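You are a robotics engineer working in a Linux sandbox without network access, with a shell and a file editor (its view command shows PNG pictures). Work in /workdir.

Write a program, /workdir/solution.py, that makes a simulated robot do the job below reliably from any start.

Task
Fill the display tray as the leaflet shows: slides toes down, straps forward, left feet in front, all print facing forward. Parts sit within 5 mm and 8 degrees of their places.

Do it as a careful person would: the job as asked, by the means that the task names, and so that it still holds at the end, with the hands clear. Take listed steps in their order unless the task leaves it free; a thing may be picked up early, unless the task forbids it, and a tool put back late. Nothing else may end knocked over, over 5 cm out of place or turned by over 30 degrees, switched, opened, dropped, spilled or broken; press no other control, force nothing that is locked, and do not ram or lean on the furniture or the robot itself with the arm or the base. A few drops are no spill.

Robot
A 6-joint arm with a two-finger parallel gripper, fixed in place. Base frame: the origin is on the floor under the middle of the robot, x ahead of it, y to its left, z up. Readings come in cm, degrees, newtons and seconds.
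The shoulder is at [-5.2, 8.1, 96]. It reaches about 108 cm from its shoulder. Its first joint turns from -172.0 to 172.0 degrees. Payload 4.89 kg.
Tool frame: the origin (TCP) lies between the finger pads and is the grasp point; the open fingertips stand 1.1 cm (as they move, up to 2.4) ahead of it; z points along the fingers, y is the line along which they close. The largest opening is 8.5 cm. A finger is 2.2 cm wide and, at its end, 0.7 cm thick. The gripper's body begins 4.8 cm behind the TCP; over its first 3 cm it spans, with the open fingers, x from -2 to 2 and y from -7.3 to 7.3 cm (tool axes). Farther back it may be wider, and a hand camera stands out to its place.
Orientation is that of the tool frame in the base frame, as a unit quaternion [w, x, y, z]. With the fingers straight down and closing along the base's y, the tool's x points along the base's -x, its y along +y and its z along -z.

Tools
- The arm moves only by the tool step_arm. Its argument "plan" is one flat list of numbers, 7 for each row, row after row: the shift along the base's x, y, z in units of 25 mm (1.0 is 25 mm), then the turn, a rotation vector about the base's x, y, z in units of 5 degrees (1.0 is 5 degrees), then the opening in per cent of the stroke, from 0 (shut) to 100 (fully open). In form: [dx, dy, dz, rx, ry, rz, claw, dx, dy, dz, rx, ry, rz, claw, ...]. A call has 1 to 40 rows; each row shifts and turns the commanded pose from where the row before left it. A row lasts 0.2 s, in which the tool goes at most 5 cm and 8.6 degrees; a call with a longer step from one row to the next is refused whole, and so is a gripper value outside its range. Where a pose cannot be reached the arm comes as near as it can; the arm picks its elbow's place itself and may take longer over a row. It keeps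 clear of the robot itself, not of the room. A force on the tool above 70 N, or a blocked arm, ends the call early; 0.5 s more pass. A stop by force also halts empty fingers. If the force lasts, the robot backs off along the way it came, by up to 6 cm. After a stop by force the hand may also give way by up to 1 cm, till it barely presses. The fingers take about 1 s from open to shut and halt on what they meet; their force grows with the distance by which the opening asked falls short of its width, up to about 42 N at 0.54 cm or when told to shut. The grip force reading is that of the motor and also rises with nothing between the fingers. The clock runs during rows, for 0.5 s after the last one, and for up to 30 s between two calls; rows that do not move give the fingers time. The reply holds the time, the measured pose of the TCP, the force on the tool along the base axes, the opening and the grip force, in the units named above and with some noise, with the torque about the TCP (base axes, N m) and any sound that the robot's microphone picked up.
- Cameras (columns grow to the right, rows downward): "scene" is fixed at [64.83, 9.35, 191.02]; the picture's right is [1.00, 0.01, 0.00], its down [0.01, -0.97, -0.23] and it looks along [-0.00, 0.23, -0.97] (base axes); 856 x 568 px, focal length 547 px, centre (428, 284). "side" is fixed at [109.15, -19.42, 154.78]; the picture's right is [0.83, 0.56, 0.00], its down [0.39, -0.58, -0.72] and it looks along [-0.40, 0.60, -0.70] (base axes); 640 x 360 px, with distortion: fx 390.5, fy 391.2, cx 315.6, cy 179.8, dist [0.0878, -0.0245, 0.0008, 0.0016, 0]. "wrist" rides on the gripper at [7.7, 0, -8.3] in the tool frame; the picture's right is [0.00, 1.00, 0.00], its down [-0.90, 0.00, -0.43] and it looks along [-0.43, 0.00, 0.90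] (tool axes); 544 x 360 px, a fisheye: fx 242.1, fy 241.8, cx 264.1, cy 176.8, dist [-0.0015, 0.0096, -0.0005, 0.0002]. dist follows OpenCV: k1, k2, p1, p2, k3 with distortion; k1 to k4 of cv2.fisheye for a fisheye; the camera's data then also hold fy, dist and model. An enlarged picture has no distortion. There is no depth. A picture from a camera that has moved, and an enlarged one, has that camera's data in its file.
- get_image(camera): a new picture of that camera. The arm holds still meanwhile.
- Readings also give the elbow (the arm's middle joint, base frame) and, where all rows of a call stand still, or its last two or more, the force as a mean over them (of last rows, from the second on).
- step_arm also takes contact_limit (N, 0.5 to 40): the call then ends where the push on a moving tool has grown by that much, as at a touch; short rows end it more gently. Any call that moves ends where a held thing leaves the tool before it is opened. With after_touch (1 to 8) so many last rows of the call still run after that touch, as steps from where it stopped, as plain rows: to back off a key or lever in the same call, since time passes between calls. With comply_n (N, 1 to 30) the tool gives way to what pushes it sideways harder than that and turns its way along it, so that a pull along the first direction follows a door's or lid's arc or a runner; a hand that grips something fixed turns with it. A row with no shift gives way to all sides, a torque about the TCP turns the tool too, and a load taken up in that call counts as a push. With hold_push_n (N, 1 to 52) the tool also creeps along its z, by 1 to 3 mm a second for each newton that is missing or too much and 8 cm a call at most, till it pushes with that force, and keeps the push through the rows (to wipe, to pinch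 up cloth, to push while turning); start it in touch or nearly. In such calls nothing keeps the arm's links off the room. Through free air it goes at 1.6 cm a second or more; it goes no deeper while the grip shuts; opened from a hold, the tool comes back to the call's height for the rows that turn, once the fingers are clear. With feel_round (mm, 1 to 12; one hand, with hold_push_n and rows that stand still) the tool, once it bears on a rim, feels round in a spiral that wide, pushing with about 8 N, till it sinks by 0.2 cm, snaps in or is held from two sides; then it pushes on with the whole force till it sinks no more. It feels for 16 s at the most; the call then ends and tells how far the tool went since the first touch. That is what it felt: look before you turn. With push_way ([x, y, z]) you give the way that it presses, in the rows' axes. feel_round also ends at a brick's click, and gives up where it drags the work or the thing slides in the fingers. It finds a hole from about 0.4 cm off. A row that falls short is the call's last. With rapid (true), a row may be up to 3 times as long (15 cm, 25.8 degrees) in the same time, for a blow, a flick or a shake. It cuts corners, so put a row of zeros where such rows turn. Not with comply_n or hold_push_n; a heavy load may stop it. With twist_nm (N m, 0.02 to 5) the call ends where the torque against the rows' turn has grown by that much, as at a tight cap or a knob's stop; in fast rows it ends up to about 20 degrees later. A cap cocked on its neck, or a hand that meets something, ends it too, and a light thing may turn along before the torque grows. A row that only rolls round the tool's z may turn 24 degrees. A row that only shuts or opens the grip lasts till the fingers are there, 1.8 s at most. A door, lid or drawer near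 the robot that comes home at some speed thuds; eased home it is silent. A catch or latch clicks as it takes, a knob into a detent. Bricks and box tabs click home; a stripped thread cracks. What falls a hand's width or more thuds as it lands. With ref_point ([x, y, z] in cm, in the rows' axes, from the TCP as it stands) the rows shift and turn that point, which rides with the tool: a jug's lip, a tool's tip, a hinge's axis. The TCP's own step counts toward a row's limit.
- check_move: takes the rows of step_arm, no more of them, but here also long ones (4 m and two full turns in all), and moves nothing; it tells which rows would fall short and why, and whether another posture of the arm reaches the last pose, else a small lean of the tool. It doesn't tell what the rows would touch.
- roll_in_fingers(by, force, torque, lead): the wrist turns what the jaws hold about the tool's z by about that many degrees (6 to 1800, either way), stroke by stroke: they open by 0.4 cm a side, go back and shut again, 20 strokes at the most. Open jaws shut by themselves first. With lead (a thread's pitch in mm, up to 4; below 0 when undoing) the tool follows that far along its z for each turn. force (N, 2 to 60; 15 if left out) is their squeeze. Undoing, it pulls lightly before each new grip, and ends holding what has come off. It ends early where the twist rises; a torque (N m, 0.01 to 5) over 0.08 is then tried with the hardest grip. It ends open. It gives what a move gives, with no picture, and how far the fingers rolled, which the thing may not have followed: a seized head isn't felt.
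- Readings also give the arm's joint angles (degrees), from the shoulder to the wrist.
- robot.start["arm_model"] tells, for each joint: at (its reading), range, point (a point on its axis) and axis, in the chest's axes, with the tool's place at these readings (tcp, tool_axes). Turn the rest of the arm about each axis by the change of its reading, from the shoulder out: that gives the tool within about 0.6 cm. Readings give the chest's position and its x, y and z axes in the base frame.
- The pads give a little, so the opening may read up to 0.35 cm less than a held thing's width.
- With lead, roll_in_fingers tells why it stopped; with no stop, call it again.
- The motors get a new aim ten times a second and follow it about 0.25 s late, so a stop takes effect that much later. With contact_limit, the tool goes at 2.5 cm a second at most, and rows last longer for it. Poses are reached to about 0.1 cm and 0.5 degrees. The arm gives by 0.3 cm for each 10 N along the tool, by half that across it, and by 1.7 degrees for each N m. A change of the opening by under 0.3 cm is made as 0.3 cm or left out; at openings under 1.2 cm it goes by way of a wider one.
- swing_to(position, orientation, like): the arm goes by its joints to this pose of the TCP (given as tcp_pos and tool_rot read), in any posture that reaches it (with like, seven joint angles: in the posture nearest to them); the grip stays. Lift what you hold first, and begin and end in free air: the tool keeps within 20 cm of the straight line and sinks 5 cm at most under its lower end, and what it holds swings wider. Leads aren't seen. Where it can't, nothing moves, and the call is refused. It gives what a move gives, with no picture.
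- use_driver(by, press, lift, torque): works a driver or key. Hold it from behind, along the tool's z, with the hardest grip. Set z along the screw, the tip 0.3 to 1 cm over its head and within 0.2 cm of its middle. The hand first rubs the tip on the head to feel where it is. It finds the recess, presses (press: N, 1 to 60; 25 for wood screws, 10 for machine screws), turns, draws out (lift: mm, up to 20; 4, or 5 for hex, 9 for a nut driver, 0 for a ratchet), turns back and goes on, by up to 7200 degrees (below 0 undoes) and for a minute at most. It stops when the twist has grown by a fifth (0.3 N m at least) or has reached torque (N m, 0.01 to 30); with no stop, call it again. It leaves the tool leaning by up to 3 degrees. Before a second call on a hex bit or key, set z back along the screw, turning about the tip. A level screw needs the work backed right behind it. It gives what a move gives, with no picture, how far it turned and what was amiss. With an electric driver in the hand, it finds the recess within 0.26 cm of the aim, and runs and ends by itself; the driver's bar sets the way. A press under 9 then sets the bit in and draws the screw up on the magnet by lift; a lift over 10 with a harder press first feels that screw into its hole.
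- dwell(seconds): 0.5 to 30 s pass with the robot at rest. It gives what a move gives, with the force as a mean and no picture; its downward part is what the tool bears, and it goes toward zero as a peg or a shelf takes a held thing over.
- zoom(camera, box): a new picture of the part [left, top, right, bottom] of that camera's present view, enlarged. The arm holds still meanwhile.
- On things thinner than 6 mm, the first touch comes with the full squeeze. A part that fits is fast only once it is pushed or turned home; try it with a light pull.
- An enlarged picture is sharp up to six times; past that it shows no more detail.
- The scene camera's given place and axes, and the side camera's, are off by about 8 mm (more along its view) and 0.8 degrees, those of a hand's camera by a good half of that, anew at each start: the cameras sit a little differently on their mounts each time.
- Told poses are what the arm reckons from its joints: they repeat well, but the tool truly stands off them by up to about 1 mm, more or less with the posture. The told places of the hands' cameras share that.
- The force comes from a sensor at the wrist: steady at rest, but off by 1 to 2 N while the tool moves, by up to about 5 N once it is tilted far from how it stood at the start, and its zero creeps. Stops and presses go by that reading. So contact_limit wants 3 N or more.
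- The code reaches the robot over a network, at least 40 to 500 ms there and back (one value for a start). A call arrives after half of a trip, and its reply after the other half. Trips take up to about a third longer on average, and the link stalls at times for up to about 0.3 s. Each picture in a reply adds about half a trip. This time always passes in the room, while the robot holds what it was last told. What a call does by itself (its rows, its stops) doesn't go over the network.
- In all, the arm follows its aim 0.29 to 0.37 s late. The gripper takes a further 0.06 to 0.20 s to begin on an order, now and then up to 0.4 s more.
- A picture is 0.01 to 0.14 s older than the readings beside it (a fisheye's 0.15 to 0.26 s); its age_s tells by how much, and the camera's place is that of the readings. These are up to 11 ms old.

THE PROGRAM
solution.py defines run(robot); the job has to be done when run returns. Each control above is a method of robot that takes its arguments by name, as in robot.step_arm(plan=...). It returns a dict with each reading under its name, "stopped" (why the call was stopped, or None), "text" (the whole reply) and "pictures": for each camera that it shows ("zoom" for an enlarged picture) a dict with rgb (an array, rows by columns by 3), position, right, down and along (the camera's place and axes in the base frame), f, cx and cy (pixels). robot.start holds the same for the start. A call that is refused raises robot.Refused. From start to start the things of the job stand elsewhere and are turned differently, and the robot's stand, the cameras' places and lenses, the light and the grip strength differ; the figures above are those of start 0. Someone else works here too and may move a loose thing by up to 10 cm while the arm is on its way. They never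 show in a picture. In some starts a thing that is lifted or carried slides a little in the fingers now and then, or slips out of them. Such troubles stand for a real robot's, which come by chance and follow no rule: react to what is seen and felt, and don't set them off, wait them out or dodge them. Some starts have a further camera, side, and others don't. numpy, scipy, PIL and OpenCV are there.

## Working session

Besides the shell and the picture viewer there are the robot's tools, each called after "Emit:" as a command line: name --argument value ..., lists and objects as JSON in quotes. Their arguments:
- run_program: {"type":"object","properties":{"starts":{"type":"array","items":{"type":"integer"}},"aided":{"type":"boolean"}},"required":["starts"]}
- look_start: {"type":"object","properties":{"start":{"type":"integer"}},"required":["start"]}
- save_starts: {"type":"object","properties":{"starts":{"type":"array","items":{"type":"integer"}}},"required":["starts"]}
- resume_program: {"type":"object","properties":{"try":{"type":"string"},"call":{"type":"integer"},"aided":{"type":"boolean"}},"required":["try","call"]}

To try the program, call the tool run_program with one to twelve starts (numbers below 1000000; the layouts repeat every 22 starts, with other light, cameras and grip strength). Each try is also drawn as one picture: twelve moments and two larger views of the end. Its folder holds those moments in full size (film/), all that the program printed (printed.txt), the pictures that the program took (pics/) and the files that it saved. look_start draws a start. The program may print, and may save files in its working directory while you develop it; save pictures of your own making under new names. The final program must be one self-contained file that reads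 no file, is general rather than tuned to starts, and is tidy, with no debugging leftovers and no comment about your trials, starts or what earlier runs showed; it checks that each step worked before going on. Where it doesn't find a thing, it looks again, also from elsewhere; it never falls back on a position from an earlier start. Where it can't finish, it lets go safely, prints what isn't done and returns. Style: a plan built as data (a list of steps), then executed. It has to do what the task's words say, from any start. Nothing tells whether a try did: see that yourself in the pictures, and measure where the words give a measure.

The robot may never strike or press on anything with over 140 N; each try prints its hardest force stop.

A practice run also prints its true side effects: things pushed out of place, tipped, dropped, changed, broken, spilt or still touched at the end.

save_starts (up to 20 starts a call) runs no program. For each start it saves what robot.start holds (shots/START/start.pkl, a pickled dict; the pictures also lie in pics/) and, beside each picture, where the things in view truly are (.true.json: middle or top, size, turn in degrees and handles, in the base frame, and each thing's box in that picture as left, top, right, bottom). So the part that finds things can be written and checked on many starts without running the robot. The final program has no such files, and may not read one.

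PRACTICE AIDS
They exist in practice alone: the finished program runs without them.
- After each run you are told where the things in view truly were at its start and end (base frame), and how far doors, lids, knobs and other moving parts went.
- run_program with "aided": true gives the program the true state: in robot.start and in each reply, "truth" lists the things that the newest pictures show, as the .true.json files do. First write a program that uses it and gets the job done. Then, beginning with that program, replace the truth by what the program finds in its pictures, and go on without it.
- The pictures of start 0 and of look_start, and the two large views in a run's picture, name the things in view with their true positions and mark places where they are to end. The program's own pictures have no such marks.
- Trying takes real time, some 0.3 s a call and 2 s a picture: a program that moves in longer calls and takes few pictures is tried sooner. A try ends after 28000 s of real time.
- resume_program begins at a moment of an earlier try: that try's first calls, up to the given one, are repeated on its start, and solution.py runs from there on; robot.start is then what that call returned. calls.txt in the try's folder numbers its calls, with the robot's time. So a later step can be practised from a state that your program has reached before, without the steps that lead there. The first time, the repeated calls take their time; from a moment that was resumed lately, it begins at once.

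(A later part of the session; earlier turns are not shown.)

Emit:
run_program --starts '[236,273,232,257,204,286,274,295,278,238,228,264]' --aided true

```text
start 236: the program ran to its end; ended at 1695 s after 701 calls; force stops 0; side effects: none; picture: runs/068_start236/film.png
truly, at the start (base frame, cm): display tray middle [54.8, 52.9, 79.6], turned -48.0 degrees; long divider middle [43.5, 44.4, 79.2], turned -49.0 degrees; short divider middle [72.1, 16.4, 79.2], turned 45.0 degrees; short divider middle [74.5, 13.9, 79.2], turned 45.0 degrees; short divider middle [77.0, 11.5, 79.2], turned 45.0 degrees; pink left-foot toddler slide middle [28.1, 55.9, 76.4], turned -44.0 degrees; pink right-foot toddler slide middle [80.1, 32.2, 76.4], turned 117.0 degrees; pink size clip middle [38.6, 38.5, 77.1], turned -46.0 degrees; green left-foot toddler slide middle [56.8, 26.2, 76.4], turned -45.0 degrees; green right-foot toddler slide middle [47.0, 84.2, 76.4], turned -14.0 degrees; green size clip middle [31.0, 46.5, 77.1], turned -46.0 degrees; orange left-foot toddler slide middle [16.2, 74.3, 76.4], turned 132.0 degrees; orange right-foot toddler slide middle [73.4, 43.4, 76.4], turned -39.0 degrees; orange size clip middle [42.4, 34.6, 77.1], turned -46.0 degrees; purple left-foot toddler slide middle [65.1, 19.6, 76.4], turned 135.0 degrees; purple right-foot toddler slide middle [23.8, 64.0, 76.4], turned -37.0 degrees
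truly, at the end (base frame, cm): display tray middle [55.3, 53.2, 79.6], turned -48.0 degrees; long divider middle [55.0, 53.0, 79.1], turned -48.0 degrees; short divider middle [50.4, 58.0, 79.1], turned 42.0 degrees; short divider middle [54.9, 53.0, 79.1], turned 42.0 degrees; short divider middle [59.5, 48.0, 79.1], turned 42.0 degrees; pink left-foot toddler slide middle [46.3, 58.7, 81.9], turned 132.0 degrees; pink right-foot toddler slide middle [50.4, 62.4, 81.9], turned 132.0 degrees; pink size clip middle [44.1, 56.7, 83.0], turned -48.0 degrees; green left-foot toddler slide middle [50.9, 53.6, 81.9], turned 132.0 degrees; green right-foot toddler slide middle [55.0, 57.4, 81.9], turned 132.0 degrees; green size clip middle [48.6, 51.7, 83.0], turned -48.0 degrees; orange left-foot toddler slide middle [55.3, 48.8, 81.9], turned 132.0 degrees; orange right-foot toddler slide middle [59.5, 52.3, 81.9], turned 132.0 degrees; orange size clip middle [53.1, 46.7, 83.0], turned -48.0 degrees; purple left-foot toddler slide middle [59.8, 43.7, 81.8], turned 132.0 degrees; purple right-foot toddler slide middle [64.0, 47.3, 81.9], turned 132.0 degrees
The tray is filled.

start 273: the program ran to its end; ended at 1220 s after 541 calls; force stops 0; side effects: none; picture: runs/068_start273/film.png
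truly, at the start (base frame, cm): display tray middle [57.5, 55.3, 79.6], turned -40.0 degrees; long divider middle [46.5, 46.9, 79.2], turned -38.0 degrees; short divider middle [76.4, 18.9, 79.2], turned 17.0 degrees; short divider middle [77.4, 15.6, 79.2], turned 17.0 degrees; short divider middle [78.4, 12.2, 79.2], turned 17.0 degrees; pink left-foot toddler slide middle [33.1, 60.5, 76.4], turned -51.0 degrees; pink right-foot toddler slide middle [81.4, 36.8, 76.4], turned 126.0 degrees; pink size clip middle [41.7, 41.3, 77.1], turned -45.0 degrees; green left-foot toddler slide middle [61.7, 31.5, 76.4], turned -48.0 degrees; green right-foot toddler slide middle [52.3, 84.0, 76.4], turned -28.0 degrees; green size clip middle [34.0, 49.1, 77.1], turned -45.0 degrees; orange left-foot toddler slide middle [28.0, 85.6, 76.4], turned 148.0 degrees; orange right-foot toddler slide middle [74.3, 45.1, 76.4], turned -43.0 degrees; orange size clip middle [45.6, 37.4, 77.1], turned -45.0 degrees; purple left-foot toddler slide middle [67.9, 25.5, 76.4], turned 139.0 degrees; purple right-foot toddler slide middle [32.4, 72.6, 76.4], turned -41.0 degrees
truly, at the end (base frame, cm): display tray middle [58.3, 56.4, 79.6], turned -41.0 degrees; long divider middle [58.1, 56.2, 79.1], turned -41.0 degrees; short divider middle [53.0, 60.6, 79.1], turned 49.0 degrees; short divider middle [58.0, 56.2, 79.1], turned 49.0 degrees; short divider middle [63.2, 51.6, 79.1], turned 49.0 degrees; pink left-foot toddler slide middle [48.8, 60.9, 81.9], turned 139.0 degrees; pink right-foot toddler slide middle [52.4, 65.1, 81.9], turned 139.0 degrees; pink size clip middle [46.9, 58.5, 83.0], turned -41.0 degrees; green left-foot toddler slide middle [53.8, 56.5, 81.9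], turned 139.0 degrees; green right-foot toddler slide middle [57.6, 60.6, 81.9], turned 139.0 degrees; green size clip middle [51.8, 54.2, 83.0], turned -41.0 degrees; orange left-foot toddler slide middle [58.9, 51.9, 81.9], turned 139.0 degrees; orange right-foot toddler slide middle [62.6, 56.0, 81.9], turned 138.0 degrees; orange size clip middle [56.9, 49.7, 83.0], turned -41.0 degrees; purple left-foot toddler slide middle [64.1, 47.4, 81.9], turned 139.0 degrees; purple right-foot toddler slide middle [67.7, 51.6, 81.9], turned 139.0 degrees
The tray is filled.

start 232: the program ran to its end; ended at 1255 s after 516 calls; force stops 0; side effects: none; picture: runs/068_start232/film.png
truly, at the start (base frame, cm): display tray middle [44.4, 64.8, 79.6], turned -44.0 degrees; long divider middle [37.5, 56.9, 79.2], turned -43.0 degrees; short divider middle [69.0, 34.1, 79.2], turned 43.0 degrees; short divider middle [71.4, 31.5, 79.2], turned 43.0 degrees; short divider middle [73.8, 28.9, 79.2], turned 43.0 degrees; pink left-foot toddler slide middle [22.3, 71.0, 76.4], turned -42.0 degrees; pink right-foot toddler slide middle [72.9, 47.8, 76.4], turned 135.0 degrees; pink size clip middle [31.6, 52.6, 77.1], turned -47.0 degrees; green left-foot toddler slide middle [50.0, 43.1, 76.4], turned -44.0 degrees; green right-foot toddler slide middle [28.6, 90.2, 76.4], turned -40.0 degrees; green size clip middle [24.1, 60.6, 77.1], turned -47.0 degrees; orange left-foot toddler slide middle [17.2, 95.5, 76.4], turned 119.0 degrees; orange right-foot toddler slide middle [63.9, 55.9, 76.4], turned -53.0 degrees; orange size clip middle [35.3, 48.5, 77.1], turned -47.0 degrees; purple left-foot toddler slide middle [56.6, 36.0, 76.4], turned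 130.0 degrees; purple right-foot toddler slide middle [16.1, 76.7, 76.4], turned -42.0 degrees
truly, at the end (base frame, cm): display tray middle [45.3, 65.8, 79.6], turned -45.0 degrees; long divider middle [45.2, 65.5, 79.1], turned -45.0 degrees; short divider middle [40.4, 70.3, 79.1], turned 44.0 degrees; short divider middle [45.2, 65.5, 79.1], turned 44.0 degrees; short divider middle [50.0, 60.7, 79.1], turned 44.0 degrees; pink left-foot toddler slide middle [36.1, 71.0, 81.9], turned 135.0 degrees; pink right-foot toddler slide middle [40.1, 74.9, 81.9], turned 135.0 degrees; pink size clip middle [34.0, 68.8, 83.0], turned -45.0 degrees; green left-foot toddler slide middle [40.9, 66.1, 81.9], turned 135.0 degrees; green right-foot toddler slide middle [44.9, 69.8, 81.8], turned 135.0 degrees; green size clip middle [38.8, 63.9, 83.0], turned -45.0 degrees; orange left-foot toddler slide middle [45.6, 61.3, 81.8], turned 135.0 degrees; orange right-foot toddler slide middle [49.6, 65.3, 81.9], turned 135.0 degrees; orange size clip middle [43.5, 59.2, 83.0], turned -45.0 degrees; purple left-foot toddler slide middle [50.4, 56.6, 81.9], turned 135.0 degrees; purple right-foot toddler slide middle [54.3, 60.5, 81.9], turned 135.0 degrees
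The tray is filled.

start 257: the program ran to its end; ended at 1763 s after 680 calls; force stops 0; side effects: none; picture: runs/068_start257/film.png
truly, at the start (base frame, cm): display tray middle [65.1, 62.0, 79.6], turned -44.0 degrees; long divider middle [55.0, 56.2, 79.2], turned -39.0 degrees; short divider middle [84.1, 30.5, 79.2], turned 33.0 degrees; short divider middle [86.0, 27.6, 79.2], turned 33.0 degrees; short divider middle [87.9, 24.7, 79.2], turned 33.0 degrees; pink left-foot toddler slide middle [40.0, 67.5, 76.4], turned -42.0 degrees; pink right-foot toddler slide middle [89.9, 47.6, 76.4], turned 125.0 degrees; pink size clip middle [48.3, 47.9, 77.1], turned -45.0 degrees; green left-foot toddler slide middle [69.2, 39.8, 76.4], turned -48.0 degrees; green right-foot toddler slide middle [45.7, 85.9, 76.4], turned -36.0 degrees; green size clip middle [40.5, 55.6, 77.1], turned -45.0 degrees; orange left-foot toddler slide middle [28.5, 83.4, 76.4], turned 149.0 degrees; orange right-foot toddler slide middle [81.3, 51.6, 76.4], turned -43.0 degrees; orange size clip middle [52.3, 44.1, 77.1], turned -45.0 degrees; purple left-foot toddler slide middle [73.4, 31.9, 76.4], turned 134.0 degrees; purple right-foot toddler slide middle [33.0, 71.9, 76.4], turned -45.0 degrees
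truly, at the end (base frame, cm): display tray middle [60.2, 58.2, 79.6], turned -47.0 degrees; long divider middle [60.0, 58.0, 79.1], turned -47.0 degrees; short divider middle [55.4, 63.0, 79.1], turned 43.0 degrees; short divider middle [60.0, 58.0, 79.1], turned 43.0 degrees; short divider middle [64.6, 53.0, 79.1], turned 43.0 degrees; pink left-foot toddler slide middle [51.3, 63.7, 81.9], turned 133.0 degrees; pink right-foot toddler slide middle [55.4, 67.4, 81.9], turned 133.0 degrees; pink size clip middle [49.0, 61.7, 83.0], turned -47.0 degrees; green left-foot toddler slide middle [55.8, 58.7, 81.9], turned 133.0 degrees; green right-foot toddler slide middle [60.0, 62.4, 81.9], turned 133.0 degrees; green size clip middle [53.5, 56.8, 83.0], turned -47.0 degrees; orange left-foot toddler slide middle [60.3, 53.7, 81.8], turned 133.0 degrees; orange right-foot toddler slide middle [64.5, 57.5, 81.9], turned 133.0 degrees; orange size clip middle [58.2, 51.7, 83.0], turned -47.0 degrees; purple left-foot toddler slide middle [65.0, 48.8, 81.9], turned 132.0 degrees; purple right-foot toddler slide middle [68.9, 52.7, 81.9], turned 133.0 degrees
The tray is filled.

start 204: the program ran to its end; ended at 2097 s after 773 calls; force stops 0; side effects: none; picture: runs/068_start204/film.png
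truly, at the start (base frame, cm): display tray middle [57.3, 70.8, 79.6], turned -51.0 degrees; long divider middle [46.6, 60.2, 79.2], turned -49.0 degrees; short divider middle [75.1, 33.6, 79.2], turned 24.0 degrees; short divider middle [76.5, 30.4, 79.2], turned 24.0 degrees; short divider middle [77.9, 27.2, 79.2], turned 24.0 degrees; pink left-foot toddler slide middle [34.2, 74.6, 76.4], turned -45.0 degrees; pink right-foot toddler slide middle [82.7, 49.9, 76.4], turned 130.0 degrees; pink size clip middle [43.0, 53.6, 77.1], turned -45.0 degrees; green left-foot toddler slide middle [61.5, 45.9, 76.4], turned -49.0 degrees; green right-foot toddler slide middle [42.5, 93.8, 76.4], turned -62.0 degrees; green size clip middle [35.3, 61.4, 77.1], turned -45.0 degrees; orange left-foot toddler slide middle [20.9, 90.1, 76.4], turned 118.0 degrees; orange right-foot toddler slide middle [75.5, 57.4, 76.4], turned -26.0 degrees; orange size clip middle [46.9, 49.7, 77.1], turned -45.0 degrees; purple left-foot toddler slide middle [66.3, 38.7, 76.4], turned 137.0 degrees; purple right-foot toddler slide middle [27.3, 80.9, 76.4], turned -45.0 degrees
truly, at the end (base frame, cm): display tray middle [54.4, 66.4, 79.6], turned -52.0 degrees; long divider middle [54.1, 66.3, 79.1], turned -52.0 degrees; short divider middle [49.9, 71.5, 79.1], turned 39.0 degrees; short divider middle [54.1, 66.2, 79.1], turned 38.0 degrees; short divider middle [58.3, 60.9, 79.1], turned 38.0 degrees; pink left-foot toddler slide middle [45.8, 72.6, 81.9], turned 128.0 degrees; pink right-foot toddler slide middle [50.1, 76.1, 81.9], turned 128.0 degrees; pink size clip middle [43.0, 53.6, 77.1], turned -45.0 degrees; green left-foot toddler slide middle [49.9, 67.0, 81.8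], turned 129.0 degrees; green right-foot toddler slide middle [54.3, 70.7, 81.8], turned 128.0 degrees; green size clip middle [35.3, 61.4, 77.1], turned -45.0 degrees; orange left-foot toddler slide middle [20.7, 88.6, 76.4], turned -52.0 degrees; orange right-foot toddler slide middle [58.4, 65.5, 81.8], turned 128.0 degrees; orange size clip middle [46.9, 49.7, 77.1], turned -45.0 degrees; purple left-foot toddler slide middle [58.5, 56.5, 81.9], turned 128.0 degrees; purple right-foot toddler slide middle [62.9, 60.0, 81.9], turned 128.0 degrees
Stopped (orange left slide: it is not to be found). Not done: left feet in the front row, size clips, header, star, look over the tray, put right what has shifted.

start 286: the program ran to its end; ended at 1332 s after 527 calls; force stops 0; side effects: none; picture: runs/068_start286/film.png
truly, at the start (base frame, cm): display tray middle [60.0, 50.9, 79.6], turned -43.0 degrees; long divider middle [50.2, 44.6, 79.2], turned -38.0 degrees; short divider middle [83.5, 18.4, 79.2], turned 31.0 degrees; short divider middle [85.3, 15.4, 79.2], turned 31.0 degrees; short divider middle [87.1, 12.4, 79.2], turned 31.0 degrees; pink left-foot toddler slide middle [36.2, 56.3, 76.4], turned -45.0 degrees; pink right-foot toddler slide middle [91.7, 37.2, 76.4], turned 102.0 degrees; pink size clip middle [45.0, 38.9, 77.1], turned -45.0 degrees; green left-foot toddler slide middle [65.6, 27.9, 76.4], turned -46.0 degrees; green right-foot toddler slide middle [47.6, 83.7, 76.4], turned -33.0 degrees; green size clip middle [37.3, 46.7, 77.1], turned -45.0 degrees; orange left-foot toddler slide middle [32.2, 85.0, 76.4], turned 142.0 degrees; orange right-foot toddler slide middle [77.4, 40.1, 76.4], turned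 -50.0 degrees; orange size clip middle [48.9, 34.9, 77.1], turned -45.0 degrees; purple left-foot toddler slide middle [76.1, 25.2, 76.4], turned 134.0 degrees; purple right-foot toddler slide middle [30.3, 63.4, 76.4], turned -50.0 degrees
truly, at the end (base frame, cm): display tray middle [60.9, 51.7, 79.6], turned -42.0 degrees; long divider middle [60.7, 51.5, 79.1], turned -42.0 degrees; short divider middle [55.7, 56.1, 79.1], turned 48.0 degrees; short divider middle [60.7, 51.5, 79.1], turned 47.0 degrees; short divider middle [65.7, 46.9, 79.1], turned 47.0 degrees; pink left-foot toddler slide middle [51.4, 56.5, 81.9], turned 138.0 degrees; pink right-foot toddler slide middle [55.3, 60.4, 81.9], turned 138.0 degrees; pink size clip middle [49.4, 54.1, 83.0], turned -42.0 degrees; green left-foot toddler slide middle [56.5, 51.8, 81.9], turned 139.0 degrees; green right-foot toddler slide middle [60.3, 55.9, 81.9], turned 138.0 degrees; green size clip middle [54.5, 49.5, 83.0], turned -42.0 degrees; orange left-foot toddler slide middle [61.4, 47.4, 81.9], turned 138.0 degrees; orange right-foot toddler slide middle [65.3, 51.3, 81.9], turned 138.0 degrees; orange size clip middle [59.2, 45.2, 83.0], turned -42.0 degrees; purple left-foot toddler slide middle [66.5, 42.7, 81.9], turned 138.0 degrees; purple right-foot toddler slide middle [70.2, 46.8, 81.9], turned 138.0 degrees
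The tray is filled.

start 274: the program ran to its end; ended at 962 s after 404 calls; force stops 0; side effects: none; picture: runs/068_start274/film.png
truly, at the start (base frame, cm): display tray middle [47.4, 68.4, 79.6], turned -44.0 degrees; long divider middle [37.5, 58.6, 79.2], turned -42.0 degrees; short divider middle [72.7, 36.1, 79.2], turned 44.0 degrees; short divider middle [75.1, 33.5, 79.2], turned 44.0 degrees; short divider middle [77.5, 31.0, 79.2], turned 44.0 degrees; pink left-foot toddler slide middle [22.7, 72.0, 76.4], turned -47.0 degrees; pink right-foot toddler slide middle [72.3, 48.8, 76.4], turned 152.0 degrees; pink size clip middle [32.5, 50.7, 77.1], turned -48.0 degrees; green left-foot toddler slide middle [50.9, 42.4, 76.4], turned -49.0 degrees; green right-foot toddler slide middle [34.5, 90.3, 76.4], turned -5.0 degrees; green size clip middle [25.1, 58.8, 77.1], turned -48.0 degrees; orange left-foot toddler slide middle [18.2, 94.0, 76.4], turned 132.0 degrees; orange right-foot toddler slide middle [63.9, 56.5, 76.4], turned -37.0 degrees; orange size clip middle [36.2, 46.6, 77.1], turned -48.0 degrees; purple left-foot toddler slide middle [60.6, 35.0, 76.4], turned 131.0 degrees; purple right-foot toddler slide middle [17.2, 78.1, 76.4], turned -49.0 degrees
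truly, at the end (base frame, cm): display tray middle [47.4, 68.5, 79.6], turned -44.0 degrees; long divider middle [47.1, 68.2, 79.1], turned -44.0 degrees; short divider middle [42.3, 72.9, 79.1], turned 46.0 degrees; short divider middle [47.1, 68.3, 79.1], turned 46.0 degrees; short divider middle [52.1, 63.6, 79.1], turned 46.0 degrees; pink left-foot toddler slide middle [22.7, 72.0, 76.4], turned -47.0 degrees; pink right-foot toddler slide middle [72.3, 48.8, 76.4], turned 152.0 degrees; pink size clip middle [32.5, 50.7, 77.1], turned -48.0 degrees; green left-foot toddler slide middle [50.9, 42.4, 76.4], turned -49.0 degrees; green right-foot toddler slide middle [34.5, 90.3, 76.4], turned -5.0 degrees; green size clip middle [25.1, 58.8, 77.1], turned -48.0 degrees; orange left-foot toddler slide middle [18.2, 94.0, 76.4], turned 132.0 degrees; orange right-foot toddler slide middle [68.9, 61.2, 76.4], turned -32.0 degrees; orange size clip middle [36.2, 46.6, 77.1], turned -48.0 degrees; purple left-foot toddler slide middle [60.6, 35.0, 76.4], turned 131.0 degrees; purple right-foot toddler slide middle [17.2, 78.1, 76.4], turned -49.0 degrees
Stopped (orange right slide: the hand has no room to take it). Not done: right feet in the back row, left feet in the front row, size clips, header, star, look over the tray, put right what has shifted.

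start 295: the program ran to its end; ended at 1284 s after 544 calls; force stops 0; side effects: none; picture: runs/068_start295/film.png
truly, at the start (base frame, cm): display tray middle [57.5, 55.3, 79.6], turned -40.0 degrees; long divider middle [46.5, 46.9, 79.2], turned -38.0 degrees; short divider middle [76.3, 18.9, 79.2], turned 17.0 degrees; short divider middle [77.4, 15.6, 79.2], turned 17.0 degrees; short divider middle [78.4, 12.2, 79.2], turned 17.0 degrees; pink left-foot toddler slide middle [33.0, 60.5, 76.4], turned -51.0 degrees; pink right-foot toddler slide middle [81.4, 36.9, 76.4], turned 126.0 degrees; pink size clip middle [41.7, 41.4, 77.1], turned -45.0 degrees; green left-foot toddler slide middle [61.7, 31.6, 76.4], turned -48.0 degrees; green right-foot toddler slide middle [52.3, 84.0, 76.4], turned -28.0 degrees; green size clip middle [33.9, 49.2, 77.1], turned -45.0 degrees; orange left-foot toddler slide middle [28.0, 85.6, 76.4], turned 148.0 degrees; orange right-foot toddler slide middle [74.3, 45.2, 76.4], turned -43.0 degrees; orange size clip middle [45.6, 37.5, 77.1], turned -45.0 degrees; purple left-foot toddler slide middle [67.9, 25.5, 76.4], turned 139.0 degrees; purple right-foot toddler slide middle [32.4, 72.6, 76.4], turned -41.0 degrees
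truly, at the end (base frame, cm): display tray middle [58.3, 56.3, 79.6], turned -41.0 degrees; long divider middle [58.1, 56.1, 79.1], turned -41.0 degrees; short divider middle [53.0, 60.6, 79.1], turned 49.0 degrees; short divider middle [58.1, 56.1, 79.1], turned 49.0 degrees; short divider middle [63.2, 51.7, 79.1], turned 49.0 degrees; pink left-foot toddler slide middle [48.8, 60.8, 81.9], turned 139.0 degrees; pink right-foot toddler slide middle [52.5, 65.0, 81.9], turned 139.0 degrees; pink size clip middle [46.8, 58.5, 83.0], turned -41.0 degrees; green left-foot toddler slide middle [53.8, 56.3, 81.9], turned 140.0 degrees; green right-foot toddler slide middle [57.4, 60.6, 81.8], turned 139.0 degrees; green size clip middle [51.9, 54.1, 83.0], turned -41.0 degrees; orange left-foot toddler slide middle [59.1, 51.8, 81.9], turned 139.0 degrees; orange right-foot toddler slide middle [62.5, 56.3, 81.9], turned 139.0 degrees; orange size clip middle [56.9, 49.7, 83.0], turned -41.0 degrees; purple left-foot toddler slide middle [64.1, 47.5, 81.9], turned 140.0 degrees; purple right-foot toddler slide middle [67.6, 51.8, 81.9], turned 139.0 degrees
The tray is filled.

start 278: the program ran to its end; ended at 1382 s after 611 calls; force stops 0; side effects: none; picture: runs/068_start278/film.png
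truly, at the start (base frame, cm): display tray middle [58.2, 64.6, 79.6], turned -45.0 degrees; long divider middle [49.6, 55.3, 79.2], turned -36.0 degrees; short divider middle [85.2, 34.4, 79.2], turned 18.0 degrees; short divider middle [86.3, 31.1, 79.2], turned 18.0 degrees; short divider middle [87.4, 27.8, 79.2], turned 18.0 degrees; pink left-foot toddler slide middle [33.0, 69.3, 76.4], turned -43.0 degrees; pink right-foot toddler slide middle [81.3, 47.2, 76.4], turned 135.0 degrees; pink size clip middle [42.0, 49.7, 77.1], turned -46.0 degrees; green left-foot toddler slide middle [60.9, 38.5, 76.4], turned -54.0 degrees; green right-foot toddler slide middle [44.5, 91.7, 76.4], turned -55.0 degrees; green size clip middle [34.5, 57.7, 77.1], turned -46.0 degrees; orange left-foot toddler slide middle [31.2, 93.1, 76.4], turned 143.0 degrees; orange right-foot toddler slide middle [75.9, 52.6, 76.4], turned -44.0 degrees; orange size clip middle [45.8, 45.7, 77.1], turned -46.0 degrees; purple left-foot toddler slide middle [66.8, 31.4, 76.4], turned 139.0 degrees; purple right-foot toddler slide middle [25.3, 73.6, 76.4], turned -49.0 degrees
truly, at the end (base frame, cm): display tray middle [57.7, 63.6, 79.6], turned -42.0 degrees; long divider middle [57.4, 63.5, 79.1], turned -42.0 degrees; short divider middle [52.3, 67.9, 79.1], turned 49.0 degrees; short divider middle [57.4, 63.4, 79.1], turned 48.0 degrees; short divider middle [62.5, 58.9, 79.1], turned 49.0 degrees; pink left-foot toddler slide middle [48.1, 68.3, 81.9], turned 139.0 degrees; pink right-foot toddler slide middle [51.8, 72.4, 81.9], turned 138.0 degrees; pink size clip middle [46.2, 65.9, 83.0], turned -42.0 degrees; green left-foot toddler slide middle [53.2, 63.8, 81.9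], turned 138.0 degrees; green right-foot toddler slide middle [56.8, 68.0, 81.9], turned 138.0 degrees; green size clip middle [51.2, 61.4, 83.0], turned -42.0 degrees; orange left-foot toddler slide middle [58.3, 59.2, 81.9], turned 138.0 degrees; orange right-foot toddler slide middle [61.8, 63.5, 81.9], turned 138.0 degrees; orange size clip middle [56.2, 57.0, 83.0], turned -42.0 degrees; purple left-foot toddler slide middle [63.4, 54.7, 81.9], turned 138.0 degrees; purple right-foot toddler slide middle [67.0, 58.9, 81.9], turned 138.0 degrees
The tray is filled.

start 238: the program ran to its end; ended at 1975 s after 788 calls; force stops 0; side effects: none; picture: runs/068_start238/film.png
truly, at the start (base frame, cm): display tray middle [50.8, 57.2, 79.6], turned -44.0 degrees; long divider middle [39.6, 46.7, 79.2], turned -51.0 degrees; short divider middle [71.2, 22.0, 79.2], turned 69.0 degrees; short divider middle [74.4, 20.8, 79.2], turned 69.0 degrees; short divider middle [77.7, 19.6, 79.2], turned 69.0 degrees; pink left-foot toddler slide middle [27.2, 62.4, 76.4], turned -43.0 degrees; pink right-foot toddler slide middle [75.8, 41.6, 76.4], turned 136.0 degrees; pink size clip middle [34.0, 41.8, 77.1], turned -48.0 degrees; green left-foot toddler slide middle [54.3, 32.7, 76.4], turned -35.0 degrees; green right-foot toddler slide middle [37.3, 81.2, 76.4], turned -49.0 degrees; green size clip middle [26.6, 50.0, 77.1], turned -48.0 degrees; orange left-foot toddler slide middle [24.9, 88.0, 76.4], turned 133.0 degrees; orange right-foot toddler slide middle [69.4, 48.1, 76.4], turned -44.0 degrees; orange size clip middle [37.7, 37.7, 77.1], turned -48.0 degrees; purple left-foot toddler slide middle [62.6, 27.9, 76.4], turned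 137.0 degrees; purple right-foot toddler slide middle [21.1, 68.6, 76.4], turned -47.0 degrees
truly, at the end (base frame, cm): display tray middle [51.7, 58.4, 79.6], turned -46.0 degrees; long divider middle [51.5, 58.2, 79.1], turned -46.0 degrees; short divider middle [46.8, 63.1, 79.1], turned 44.0 degrees; short divider middle [51.5, 58.2, 79.1], turned 43.0 degrees; short divider middle [56.1, 53.3, 79.1], turned 43.0 degrees; pink left-foot toddler slide middle [42.7, 63.6, 81.9], turned 134.0 degrees; pink right-foot toddler slide middle [46.3, 67.7, 81.9], turned 133.0 degrees; pink size clip middle [40.4, 61.6, 83.0], turned -46.0 degrees; green left-foot toddler slide middle [47.3, 58.8, 81.9], turned 134.0 degrees; green right-foot toddler slide middle [51.2, 62.7, 81.9], turned 134.0 degrees; green size clip middle [45.1, 56.6, 83.0], turned -46.0 degrees; orange left-foot toddler slide middle [52.1, 53.8, 81.9], turned 134.0 degrees; orange right-foot toddler slide middle [55.9, 57.7, 81.9], turned 133.0 degrees; orange size clip middle [49.8, 51.8, 83.0], turned -46.0 degrees; purple left-foot toddler slide middle [56.6, 49.1, 81.9], turned 134.0 degrees; purple right-foot toddler slide middle [60.6, 52.8, 81.9], turned 133.0 degrees
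Stopped (star: the fingers met something on their way to it). Not done: star, look over the tray, put right what has shifted.

start 228: the program ran to its end; ended at 1432 s after 544 calls; force stops 0; side effects: none; picture: runs/068_start228/film.png
truly, at the start (base frame, cm): display tray middle [42.6, 63.0, 79.6], turned -56.0 degrees; long divider middle [34.6, 52.7, 79.2], turned -41.0 degrees; short divider middle [76.1, 39.2, 79.2], turned 25.0 degrees; short divider middle [77.6, 36.1, 79.2], turned 25.0 degrees; short divider middle [79.1, 32.9, 79.2], turned 25.0 degrees; pink left-foot toddler slide middle [18.2, 66.6, 76.4], turned -41.0 degrees; pink right-foot toddler slide middle [66.9, 44.5, 76.4], turned 141.0 degrees; pink size clip middle [28.7, 49.2, 77.1], turned -48.0 degrees; green left-foot toddler slide middle [48.0, 39.1, 76.4], turned -49.0 degrees; green right-foot toddler slide middle [35.1, 87.3, 76.4], turned -57.0 degrees; green size clip middle [21.4, 57.4, 77.1], turned -48.0 degrees; orange left-foot toddler slide middle [11.4, 91.1, 76.4], turned 146.0 degrees; orange right-foot toddler slide middle [62.6, 53.5, 76.4], turned -45.0 degrees; orange size clip middle [32.3, 45.1, 77.1], turned -48.0 degrees; purple left-foot toddler slide middle [55.1, 28.7, 76.4], turned 147.0 degrees; purple right-foot toddler slide middle [16.5, 78.0, 76.4], turned -48.0 degrees
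truly, at the end (base frame, cm): display tray middle [43.6, 63.9, 79.6], turned -56.0 degrees; long divider middle [43.3, 63.8, 79.1], turned -56.0 degrees; short divider middle [39.5, 69.4, 79.1], turned 34.0 degrees; short divider middle [43.3, 63.8, 79.1], turned 34.0 degrees; short divider middle [47.2, 58.1, 79.1], turned 34.0 degrees; pink left-foot toddler slide middle [35.5, 70.7, 81.9], turned 124.0 degrees; pink right-foot toddler slide middle [40.0, 73.9, 81.9], turned 124.0 degrees; pink size clip middle [33.0, 68.9, 83.0], turned -56.0 degrees; green left-foot toddler slide middle [39.3, 65.0, 81.9], turned 124.0 degrees; green right-foot toddler slide middle [43.9, 68.0, 81.8], turned 124.0 degrees; green size clip middle [36.9, 63.2, 83.0], turned -56.0 degrees; orange left-foot toddler slide middle [43.1, 59.3, 81.9], turned 126.0 degrees; orange right-foot toddler slide middle [47.7, 62.6, 81.9], turned 124.0 degrees; orange size clip middle [40.6, 57.8, 83.0], turned -56.0 degrees; purple left-foot toddler slide middle [46.9, 53.9, 81.9], turned 124.0 degrees; purple right-foot toddler slide middle [51.5, 57.0, 81.9], turned 124.0 degrees
The tray is filled.

start 264: the program ran to its end; ended at 1246 s after 540 calls; force stops 0; side effects: none; picture: runs/068_start264/film.png
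truly, at the start (base frame, cm): display tray middle [60.0, 50.9, 79.6], turned -43.0 degrees; long divider middle [50.2, 44.6, 79.2], turned -38.0 degrees; short divider middle [83.5, 18.4, 79.2], turned 31.0 degrees; short divider middle [85.3, 15.4, 79.2], turned 31.0 degrees; short divider middle [87.1, 12.4, 79.2], turned 31.0 degrees; pink left-foot toddler slide middle [36.2, 56.3, 76.4], turned -45.0 degrees; pink right-foot toddler slide middle [91.7, 37.2, 76.4], turned 102.0 degrees; pink size clip middle [45.0, 38.9, 77.1], turned -45.0 degrees; green left-foot toddler slide middle [65.6, 27.9, 76.4], turned -46.0 degrees; green right-foot toddler slide middle [47.6, 83.7, 76.4], turned -33.0 degrees; green size clip middle [37.3, 46.7, 77.1], turned -45.0 degrees; orange left-foot toddler slide middle [32.2, 85.0, 76.4], turned 142.0 degrees; orange right-foot toddler slide middle [77.4, 40.1, 76.4], turned -50.0 degrees; orange size clip middle [48.9, 34.9, 77.1], turned -45.0 degrees; purple left-foot toddler slide middle [76.1, 25.2, 76.4], turned 134.0 degrees; purple right-foot toddler slide middle [30.3, 63.4, 76.4], turned -50.0 degrees
truly, at the end (base frame, cm): display tray middle [60.2, 51.1, 79.6], turned -44.0 degrees; long divider middle [60.0, 50.9, 79.1], turned -44.0 degrees; short divider middle [55.1, 55.6, 79.1], turned 46.0 degrees; short divider middle [59.9, 50.9, 79.1], turned 46.0 degrees; short divider middle [64.8, 46.2, 79.1], turned 46.0 degrees; pink left-foot toddler slide middle [50.9, 56.0, 81.8], turned 136.0 degrees; pink right-foot toddler slide middle [54.7, 60.1, 81.9], turned 136.0 degrees; pink size clip middle [48.8, 53.8, 83.0], turned -44.0 degrees; green left-foot toddler slide middle [55.7, 51.4, 81.9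], turned 136.0 degrees; green right-foot toddler slide middle [59.5, 55.5, 81.9], turned 136.0 degrees; green size clip middle [53.6, 49.2, 83.0], turned -44.0 degrees; orange left-foot toddler slide middle [60.6, 46.7, 81.9], turned 136.0 degrees; orange right-foot toddler slide middle [64.5, 50.6, 81.9], turned 136.0 degrees; orange size clip middle [58.5, 44.4, 83.0], turned -44.0 degrees; purple left-foot toddler slide middle [65.5, 41.9, 81.9], turned 136.0 degrees; purple right-foot toddler slide middle [69.3, 45.9, 81.9], turned 136.0 degrees
The tray is filled.
```

```bash
cd /workdir; cat dev/ev.sh; ls runs/068_start204 | head -20; tail -60 runs/068_start204/log.txt | cut -c1-220
```

```text
# usage: ev.sh RUN [pattern]
for r in runs/$(printf %03d $1)_start*; do echo "== $r"; grep -E "${2:-TROUBLE|LEANT|sight_st|MOVED|STOP.*(tool|force|block)|\]   sits.*False|\]   hunt|\]   best_hold| mend$|FINAL|\]   rest|INJECT|held_side|\]   judge.*False|END|Error}" $r/log.txt | sed 's/advance<_ipart//; s/take<advance//; s/rescue<advance//' | cut -c1-190; done
calls.txt
dev.pkl
film
film.png
log.txt
pics
printed.txt
solution.py
state_0037.pkl
state_0047.pkl
state_0066.pkl
state_0079.pkl
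state_0089.pkl
state_0102.pkl
state_0106.pkl
state_0116.pkl
state_0130.pkl
state_0134.pkl
state_0144.pkl
state_0158.pkl
[699 1867s]   fit hunt<rescue [265, 266, 267, 268] [-0.16 -0.1  -0.45  1.25  4.59  4.5 ] 0.17
[699 1867s]   fit hunt<rescue [265, 266, 267, 268] [ 0.35 -0.24  0.12 -5.68 -0.42  5.9 ] 0.1
[699 1867s]   fit hunt<rescue [265, 266, 267, 268] [ 0.06  0.17  0.1  -1.19 -0.76 -0.05] 0.08
[707 1895s]   fit hunt<rescue [269, 270, 271, 272] [ 0.12 -0.1   0.1  -1.65  1.45 -0.12] 0.15
[707 1895s]   fit hunt<rescue [269, 270, 271, 272] [-0.01  0.2   0.14 -2.98 -0.28 -0.3 ] 0.16
[707 1895s]   fit hunt<rescue [269, 270, 271, 272] [-0.17  0.19  0.69 -2.55 -3.17 -2.22] 0.27
[707 1895s]   fit hunt<rescue [269, 270, 271, 272] [-0.12 -0.1   0.11  3.15 -3.66  2.67] 0.12
[707 1895s]   fit hunt<rescue [269, 270, 271, 272] [-0.05  0.39  0.2   7.38 -1.23 -0.71] 0.12
[707 1895s]   fit hunt<rescue [269, 270, 271, 272] [-0.2  -0.04  0.15 -3.02  0.82  0.83] 0.08
[707 1895s]   fit hunt<rescue [269, 270, 271, 272] [-0.29 -0.17 -0.51  0.86  6.8   4.45] 0.18
[707 1895s]   fit hunt<rescue [269, 270, 271, 272] [ 0.29 -0.2   0.15 -5.35 -0.07  7.68] 0.1
[707 1895s]   fit hunt<rescue [269, 270, 271, 272] [-0.19 -0.07  0.11 -1.33  1.95 -0.52] 0.07
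[723 1943s]   fit hunt<rescue [277, 278, 279, 280] [-0.43  0.04 -0.31  2.94  9.04 -3.8 ] 0.47
[723 1943s]   fit hunt<rescue [277, 278, 279, 280] [ 0.23  0.43 -0.48 -0.77  7.56  2.08] 0.28
[723 1943s]   fit hunt<rescue [277, 278, 279, 280] [-0.26  0.15  0.57 -3.35  2.14 -2.12] 0.26
[723 1943s]   fit hunt<rescue [277, 278, 279, 280] [-0.17 -0.07  0.11  2.49 -2.8   1.9 ] 0.11
[723 1943s]   fit hunt<rescue [277, 278, 279, 280] [-0.04  0.26  0.14  6.88 -0.35  1.5 ] 0.11
[723 1943s]   fit hunt<rescue [277, 278, 279, 280] [-0.01  0.04  0.27 -1.28 -3.07  0.37] 0.09
[723 1943s]   fit hunt<rescue [277, 278, 279, 280] [-0.11 -0.15 -0.41 -0.84  1.34  4.45] 0.17
[723 1943s]   fit hunt<rescue [277, 278, 279, 280] [ 0.35 -0.25  0.2  -5.18 -0.37  6.37] 0.09
[723 1943s]   fit hunt<rescue [277, 278, 279, 280] [ 0.21  0.14  0.27 -1.72  0.09 -0.53] 0.07
[723 1943s] TROUBLE ('it is not to be found',) hunt<rescue
[724 1954s]   grip note_loss<recover 8.5 -> 8.53
[727 1963s]   fit track<find [281] [-0.01 -0.02  0.    0.    0.   -0.09] 0.96
[727 1963s]   fit track<find [281] [-0.02  0.    0.    0.    0.   -0.02] 1.0
[727 1963s]   fit track<find [281] [-0.01  0.02  0.    0.    0.    0.07] 1.0
[729 1965s]   fit track<find [282] [ 0.01 -0.03  0.    0.    0.   -0.09] 0.96
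[729 1965s]   fit track<find [282] [ 0.01 -0.01  0.    0.    0.   -0.01] 1.0
[729 1965s]   fit track<find [282] [-0.01  0.02  0.    0.    0.    0.08] 1.0
[747 2010s]   fit hunt<rescue [288, 289, 290, 291] [ 0.24  0.69  0.19 -1.9   2.44  2.13] 0.43
[747 2010s]   fit hunt<rescue [288, 289, 290, 291] [ 0.45  0.61 -0.24 -1.99  2.24  0.27] 0.33
[747 2010s]   fit hunt<rescue [288, 289, 290, 291] [-0.11  0.31  0.72 -3.89 -4.68 -1.41] 0.25
[747 2010s]   fit hunt<rescue [288, 289, 290, 291] [ 0.02  0.1  -0.18  0.88 -0.15  0.13] 0.12
[747 2010s]   fit hunt<rescue [288, 289, 290, 291] [-0.02  0.04  0.3   5.87  2.48 -1.44] 0.1
[747 2010s]   fit hunt<rescue [288, 289, 290, 291] [-0.04 -0.16  0.7  -9.28  0.13 -1.21] 0.14
[747 2010s]   fit hunt<rescue [288, 289, 290, 291] [-0.   -0.38 -0.49 -0.22 -1.29  5.  ] 0.16
[747 2010s]   fit hunt<rescue [288, 289, 290, 291] [-0.1  -0.3  -0.43 -0.65 -0.2   1.96] 0.1
[747 2010s]   fit hunt<rescue [288, 289, 290, 291] [-0.04  0.27 -0.02 -0.45  4.77 -2.09] 0.08
[755 2040s]   fit hunt<rescue [292, 293, 294, 295] [ 0.24 -0.23 -0.07 -0.85 -0.82  2.21] 0.16
[755 2040s]   fit hunt<rescue [292, 293, 294, 295] [ 0.41  0.57 -0.34 -1.16  1.88  0.43] 0.34
[755 2040s]   fit hunt<rescue [292, 293, 294, 295] [-0.31  0.3   0.62 -3.14  3.54  0.77] 0.3
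[755 2040s]   fit hunt<rescue [292, 293, 294, 295] [-0.23  0.05  0.41  5.02 -0.87  1.82] 0.12
[755 2040s]   fit hunt<rescue [292, 293, 294, 295] [-0.2   0.24  0.01  7.72  0.48 -0.33] 0.11
[755 2040s]   fit hunt<rescue [292, 293, 294, 295] [ 0.02  0.23  0.18 -0.18 -1.55  2.16] 0.09
[755 2040s]   fit hunt<rescue [292, 293, 294, 295] [-0.28 -0.21 -0.6   0.7   7.46  4.22] 0.17
[755 2040s]   fit hunt<rescue [292, 293, 294, 295] [-0.39  0.2  -0.09 -3.99  2.98  3.85] 0.11
[755 2040s]   fit hunt<rescue [292, 293, 294, 295] [ 0.15  0.19  0.22 -1.89 -0.12 -1.28] 0.07
[771 2086s]   fit hunt<rescue [300, 301, 302, 303] [-0.62  0.16 -0.42  3.38 12.5  -3.86] 0.49
[771 2086s]   fit hunt<rescue [300, 301, 302, 303] [-0.14  0.09  0.2   2.58 -0.77  0.65] 0.13
[771 2086s]   fit hunt<rescue [300, 301, 302, 303] [-0.06  0.28  0.65 -4.7  -0.1  -1.6 ] 0.24
[771 2086s]   fit hunt<rescue [300, 301, 302, 303] [ 0.35  0.73 -0.5  -3.52  2.47  0.7 ] 0.35
[771 2086s]   fit hunt<rescue [300, 301, 302, 303] [-0.16 -0.02 -0.11 -7.86 -2.34 -2.17] 0.11
[771 2086s]   fit hunt<rescue [300, 301, 302, 303] [0.1  0.04 0.54 0.17 3.39 0.56] 0.08
[771 2086s]   fit hunt<rescue [300, 301, 302, 303] [ 0.04 -0.24 -0.22 -0.62  0.3   0.88] 0.17
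[771 2086s]   fit hunt<rescue [300, 301, 302, 303] [-0.21 -0.06  0.05  0.17 -1.71 -1.59] 0.04
[771 2086s]   fit hunt<rescue [300, 301, 302, 303] [ -0.13  -0.04  -0.07  -4.76 -11.    -0.02] 0.19
[771 2086s] TROUBLE ('it is not to be found',) hunt<rescue
[772 2095s]   grip note_loss<give_up 8.5 -> 8.53
[773 2097s] FINAL +0.0+0.1/90 -0.1+0.1/90 +0.2-0.1/93 -0.1+0.1/91 -41.6-9.8/0 -0.2+0.1/92 +0.1+0.2/90 +0.1+0.3/90
[773 2097s] END cpu 317 rss 275
```

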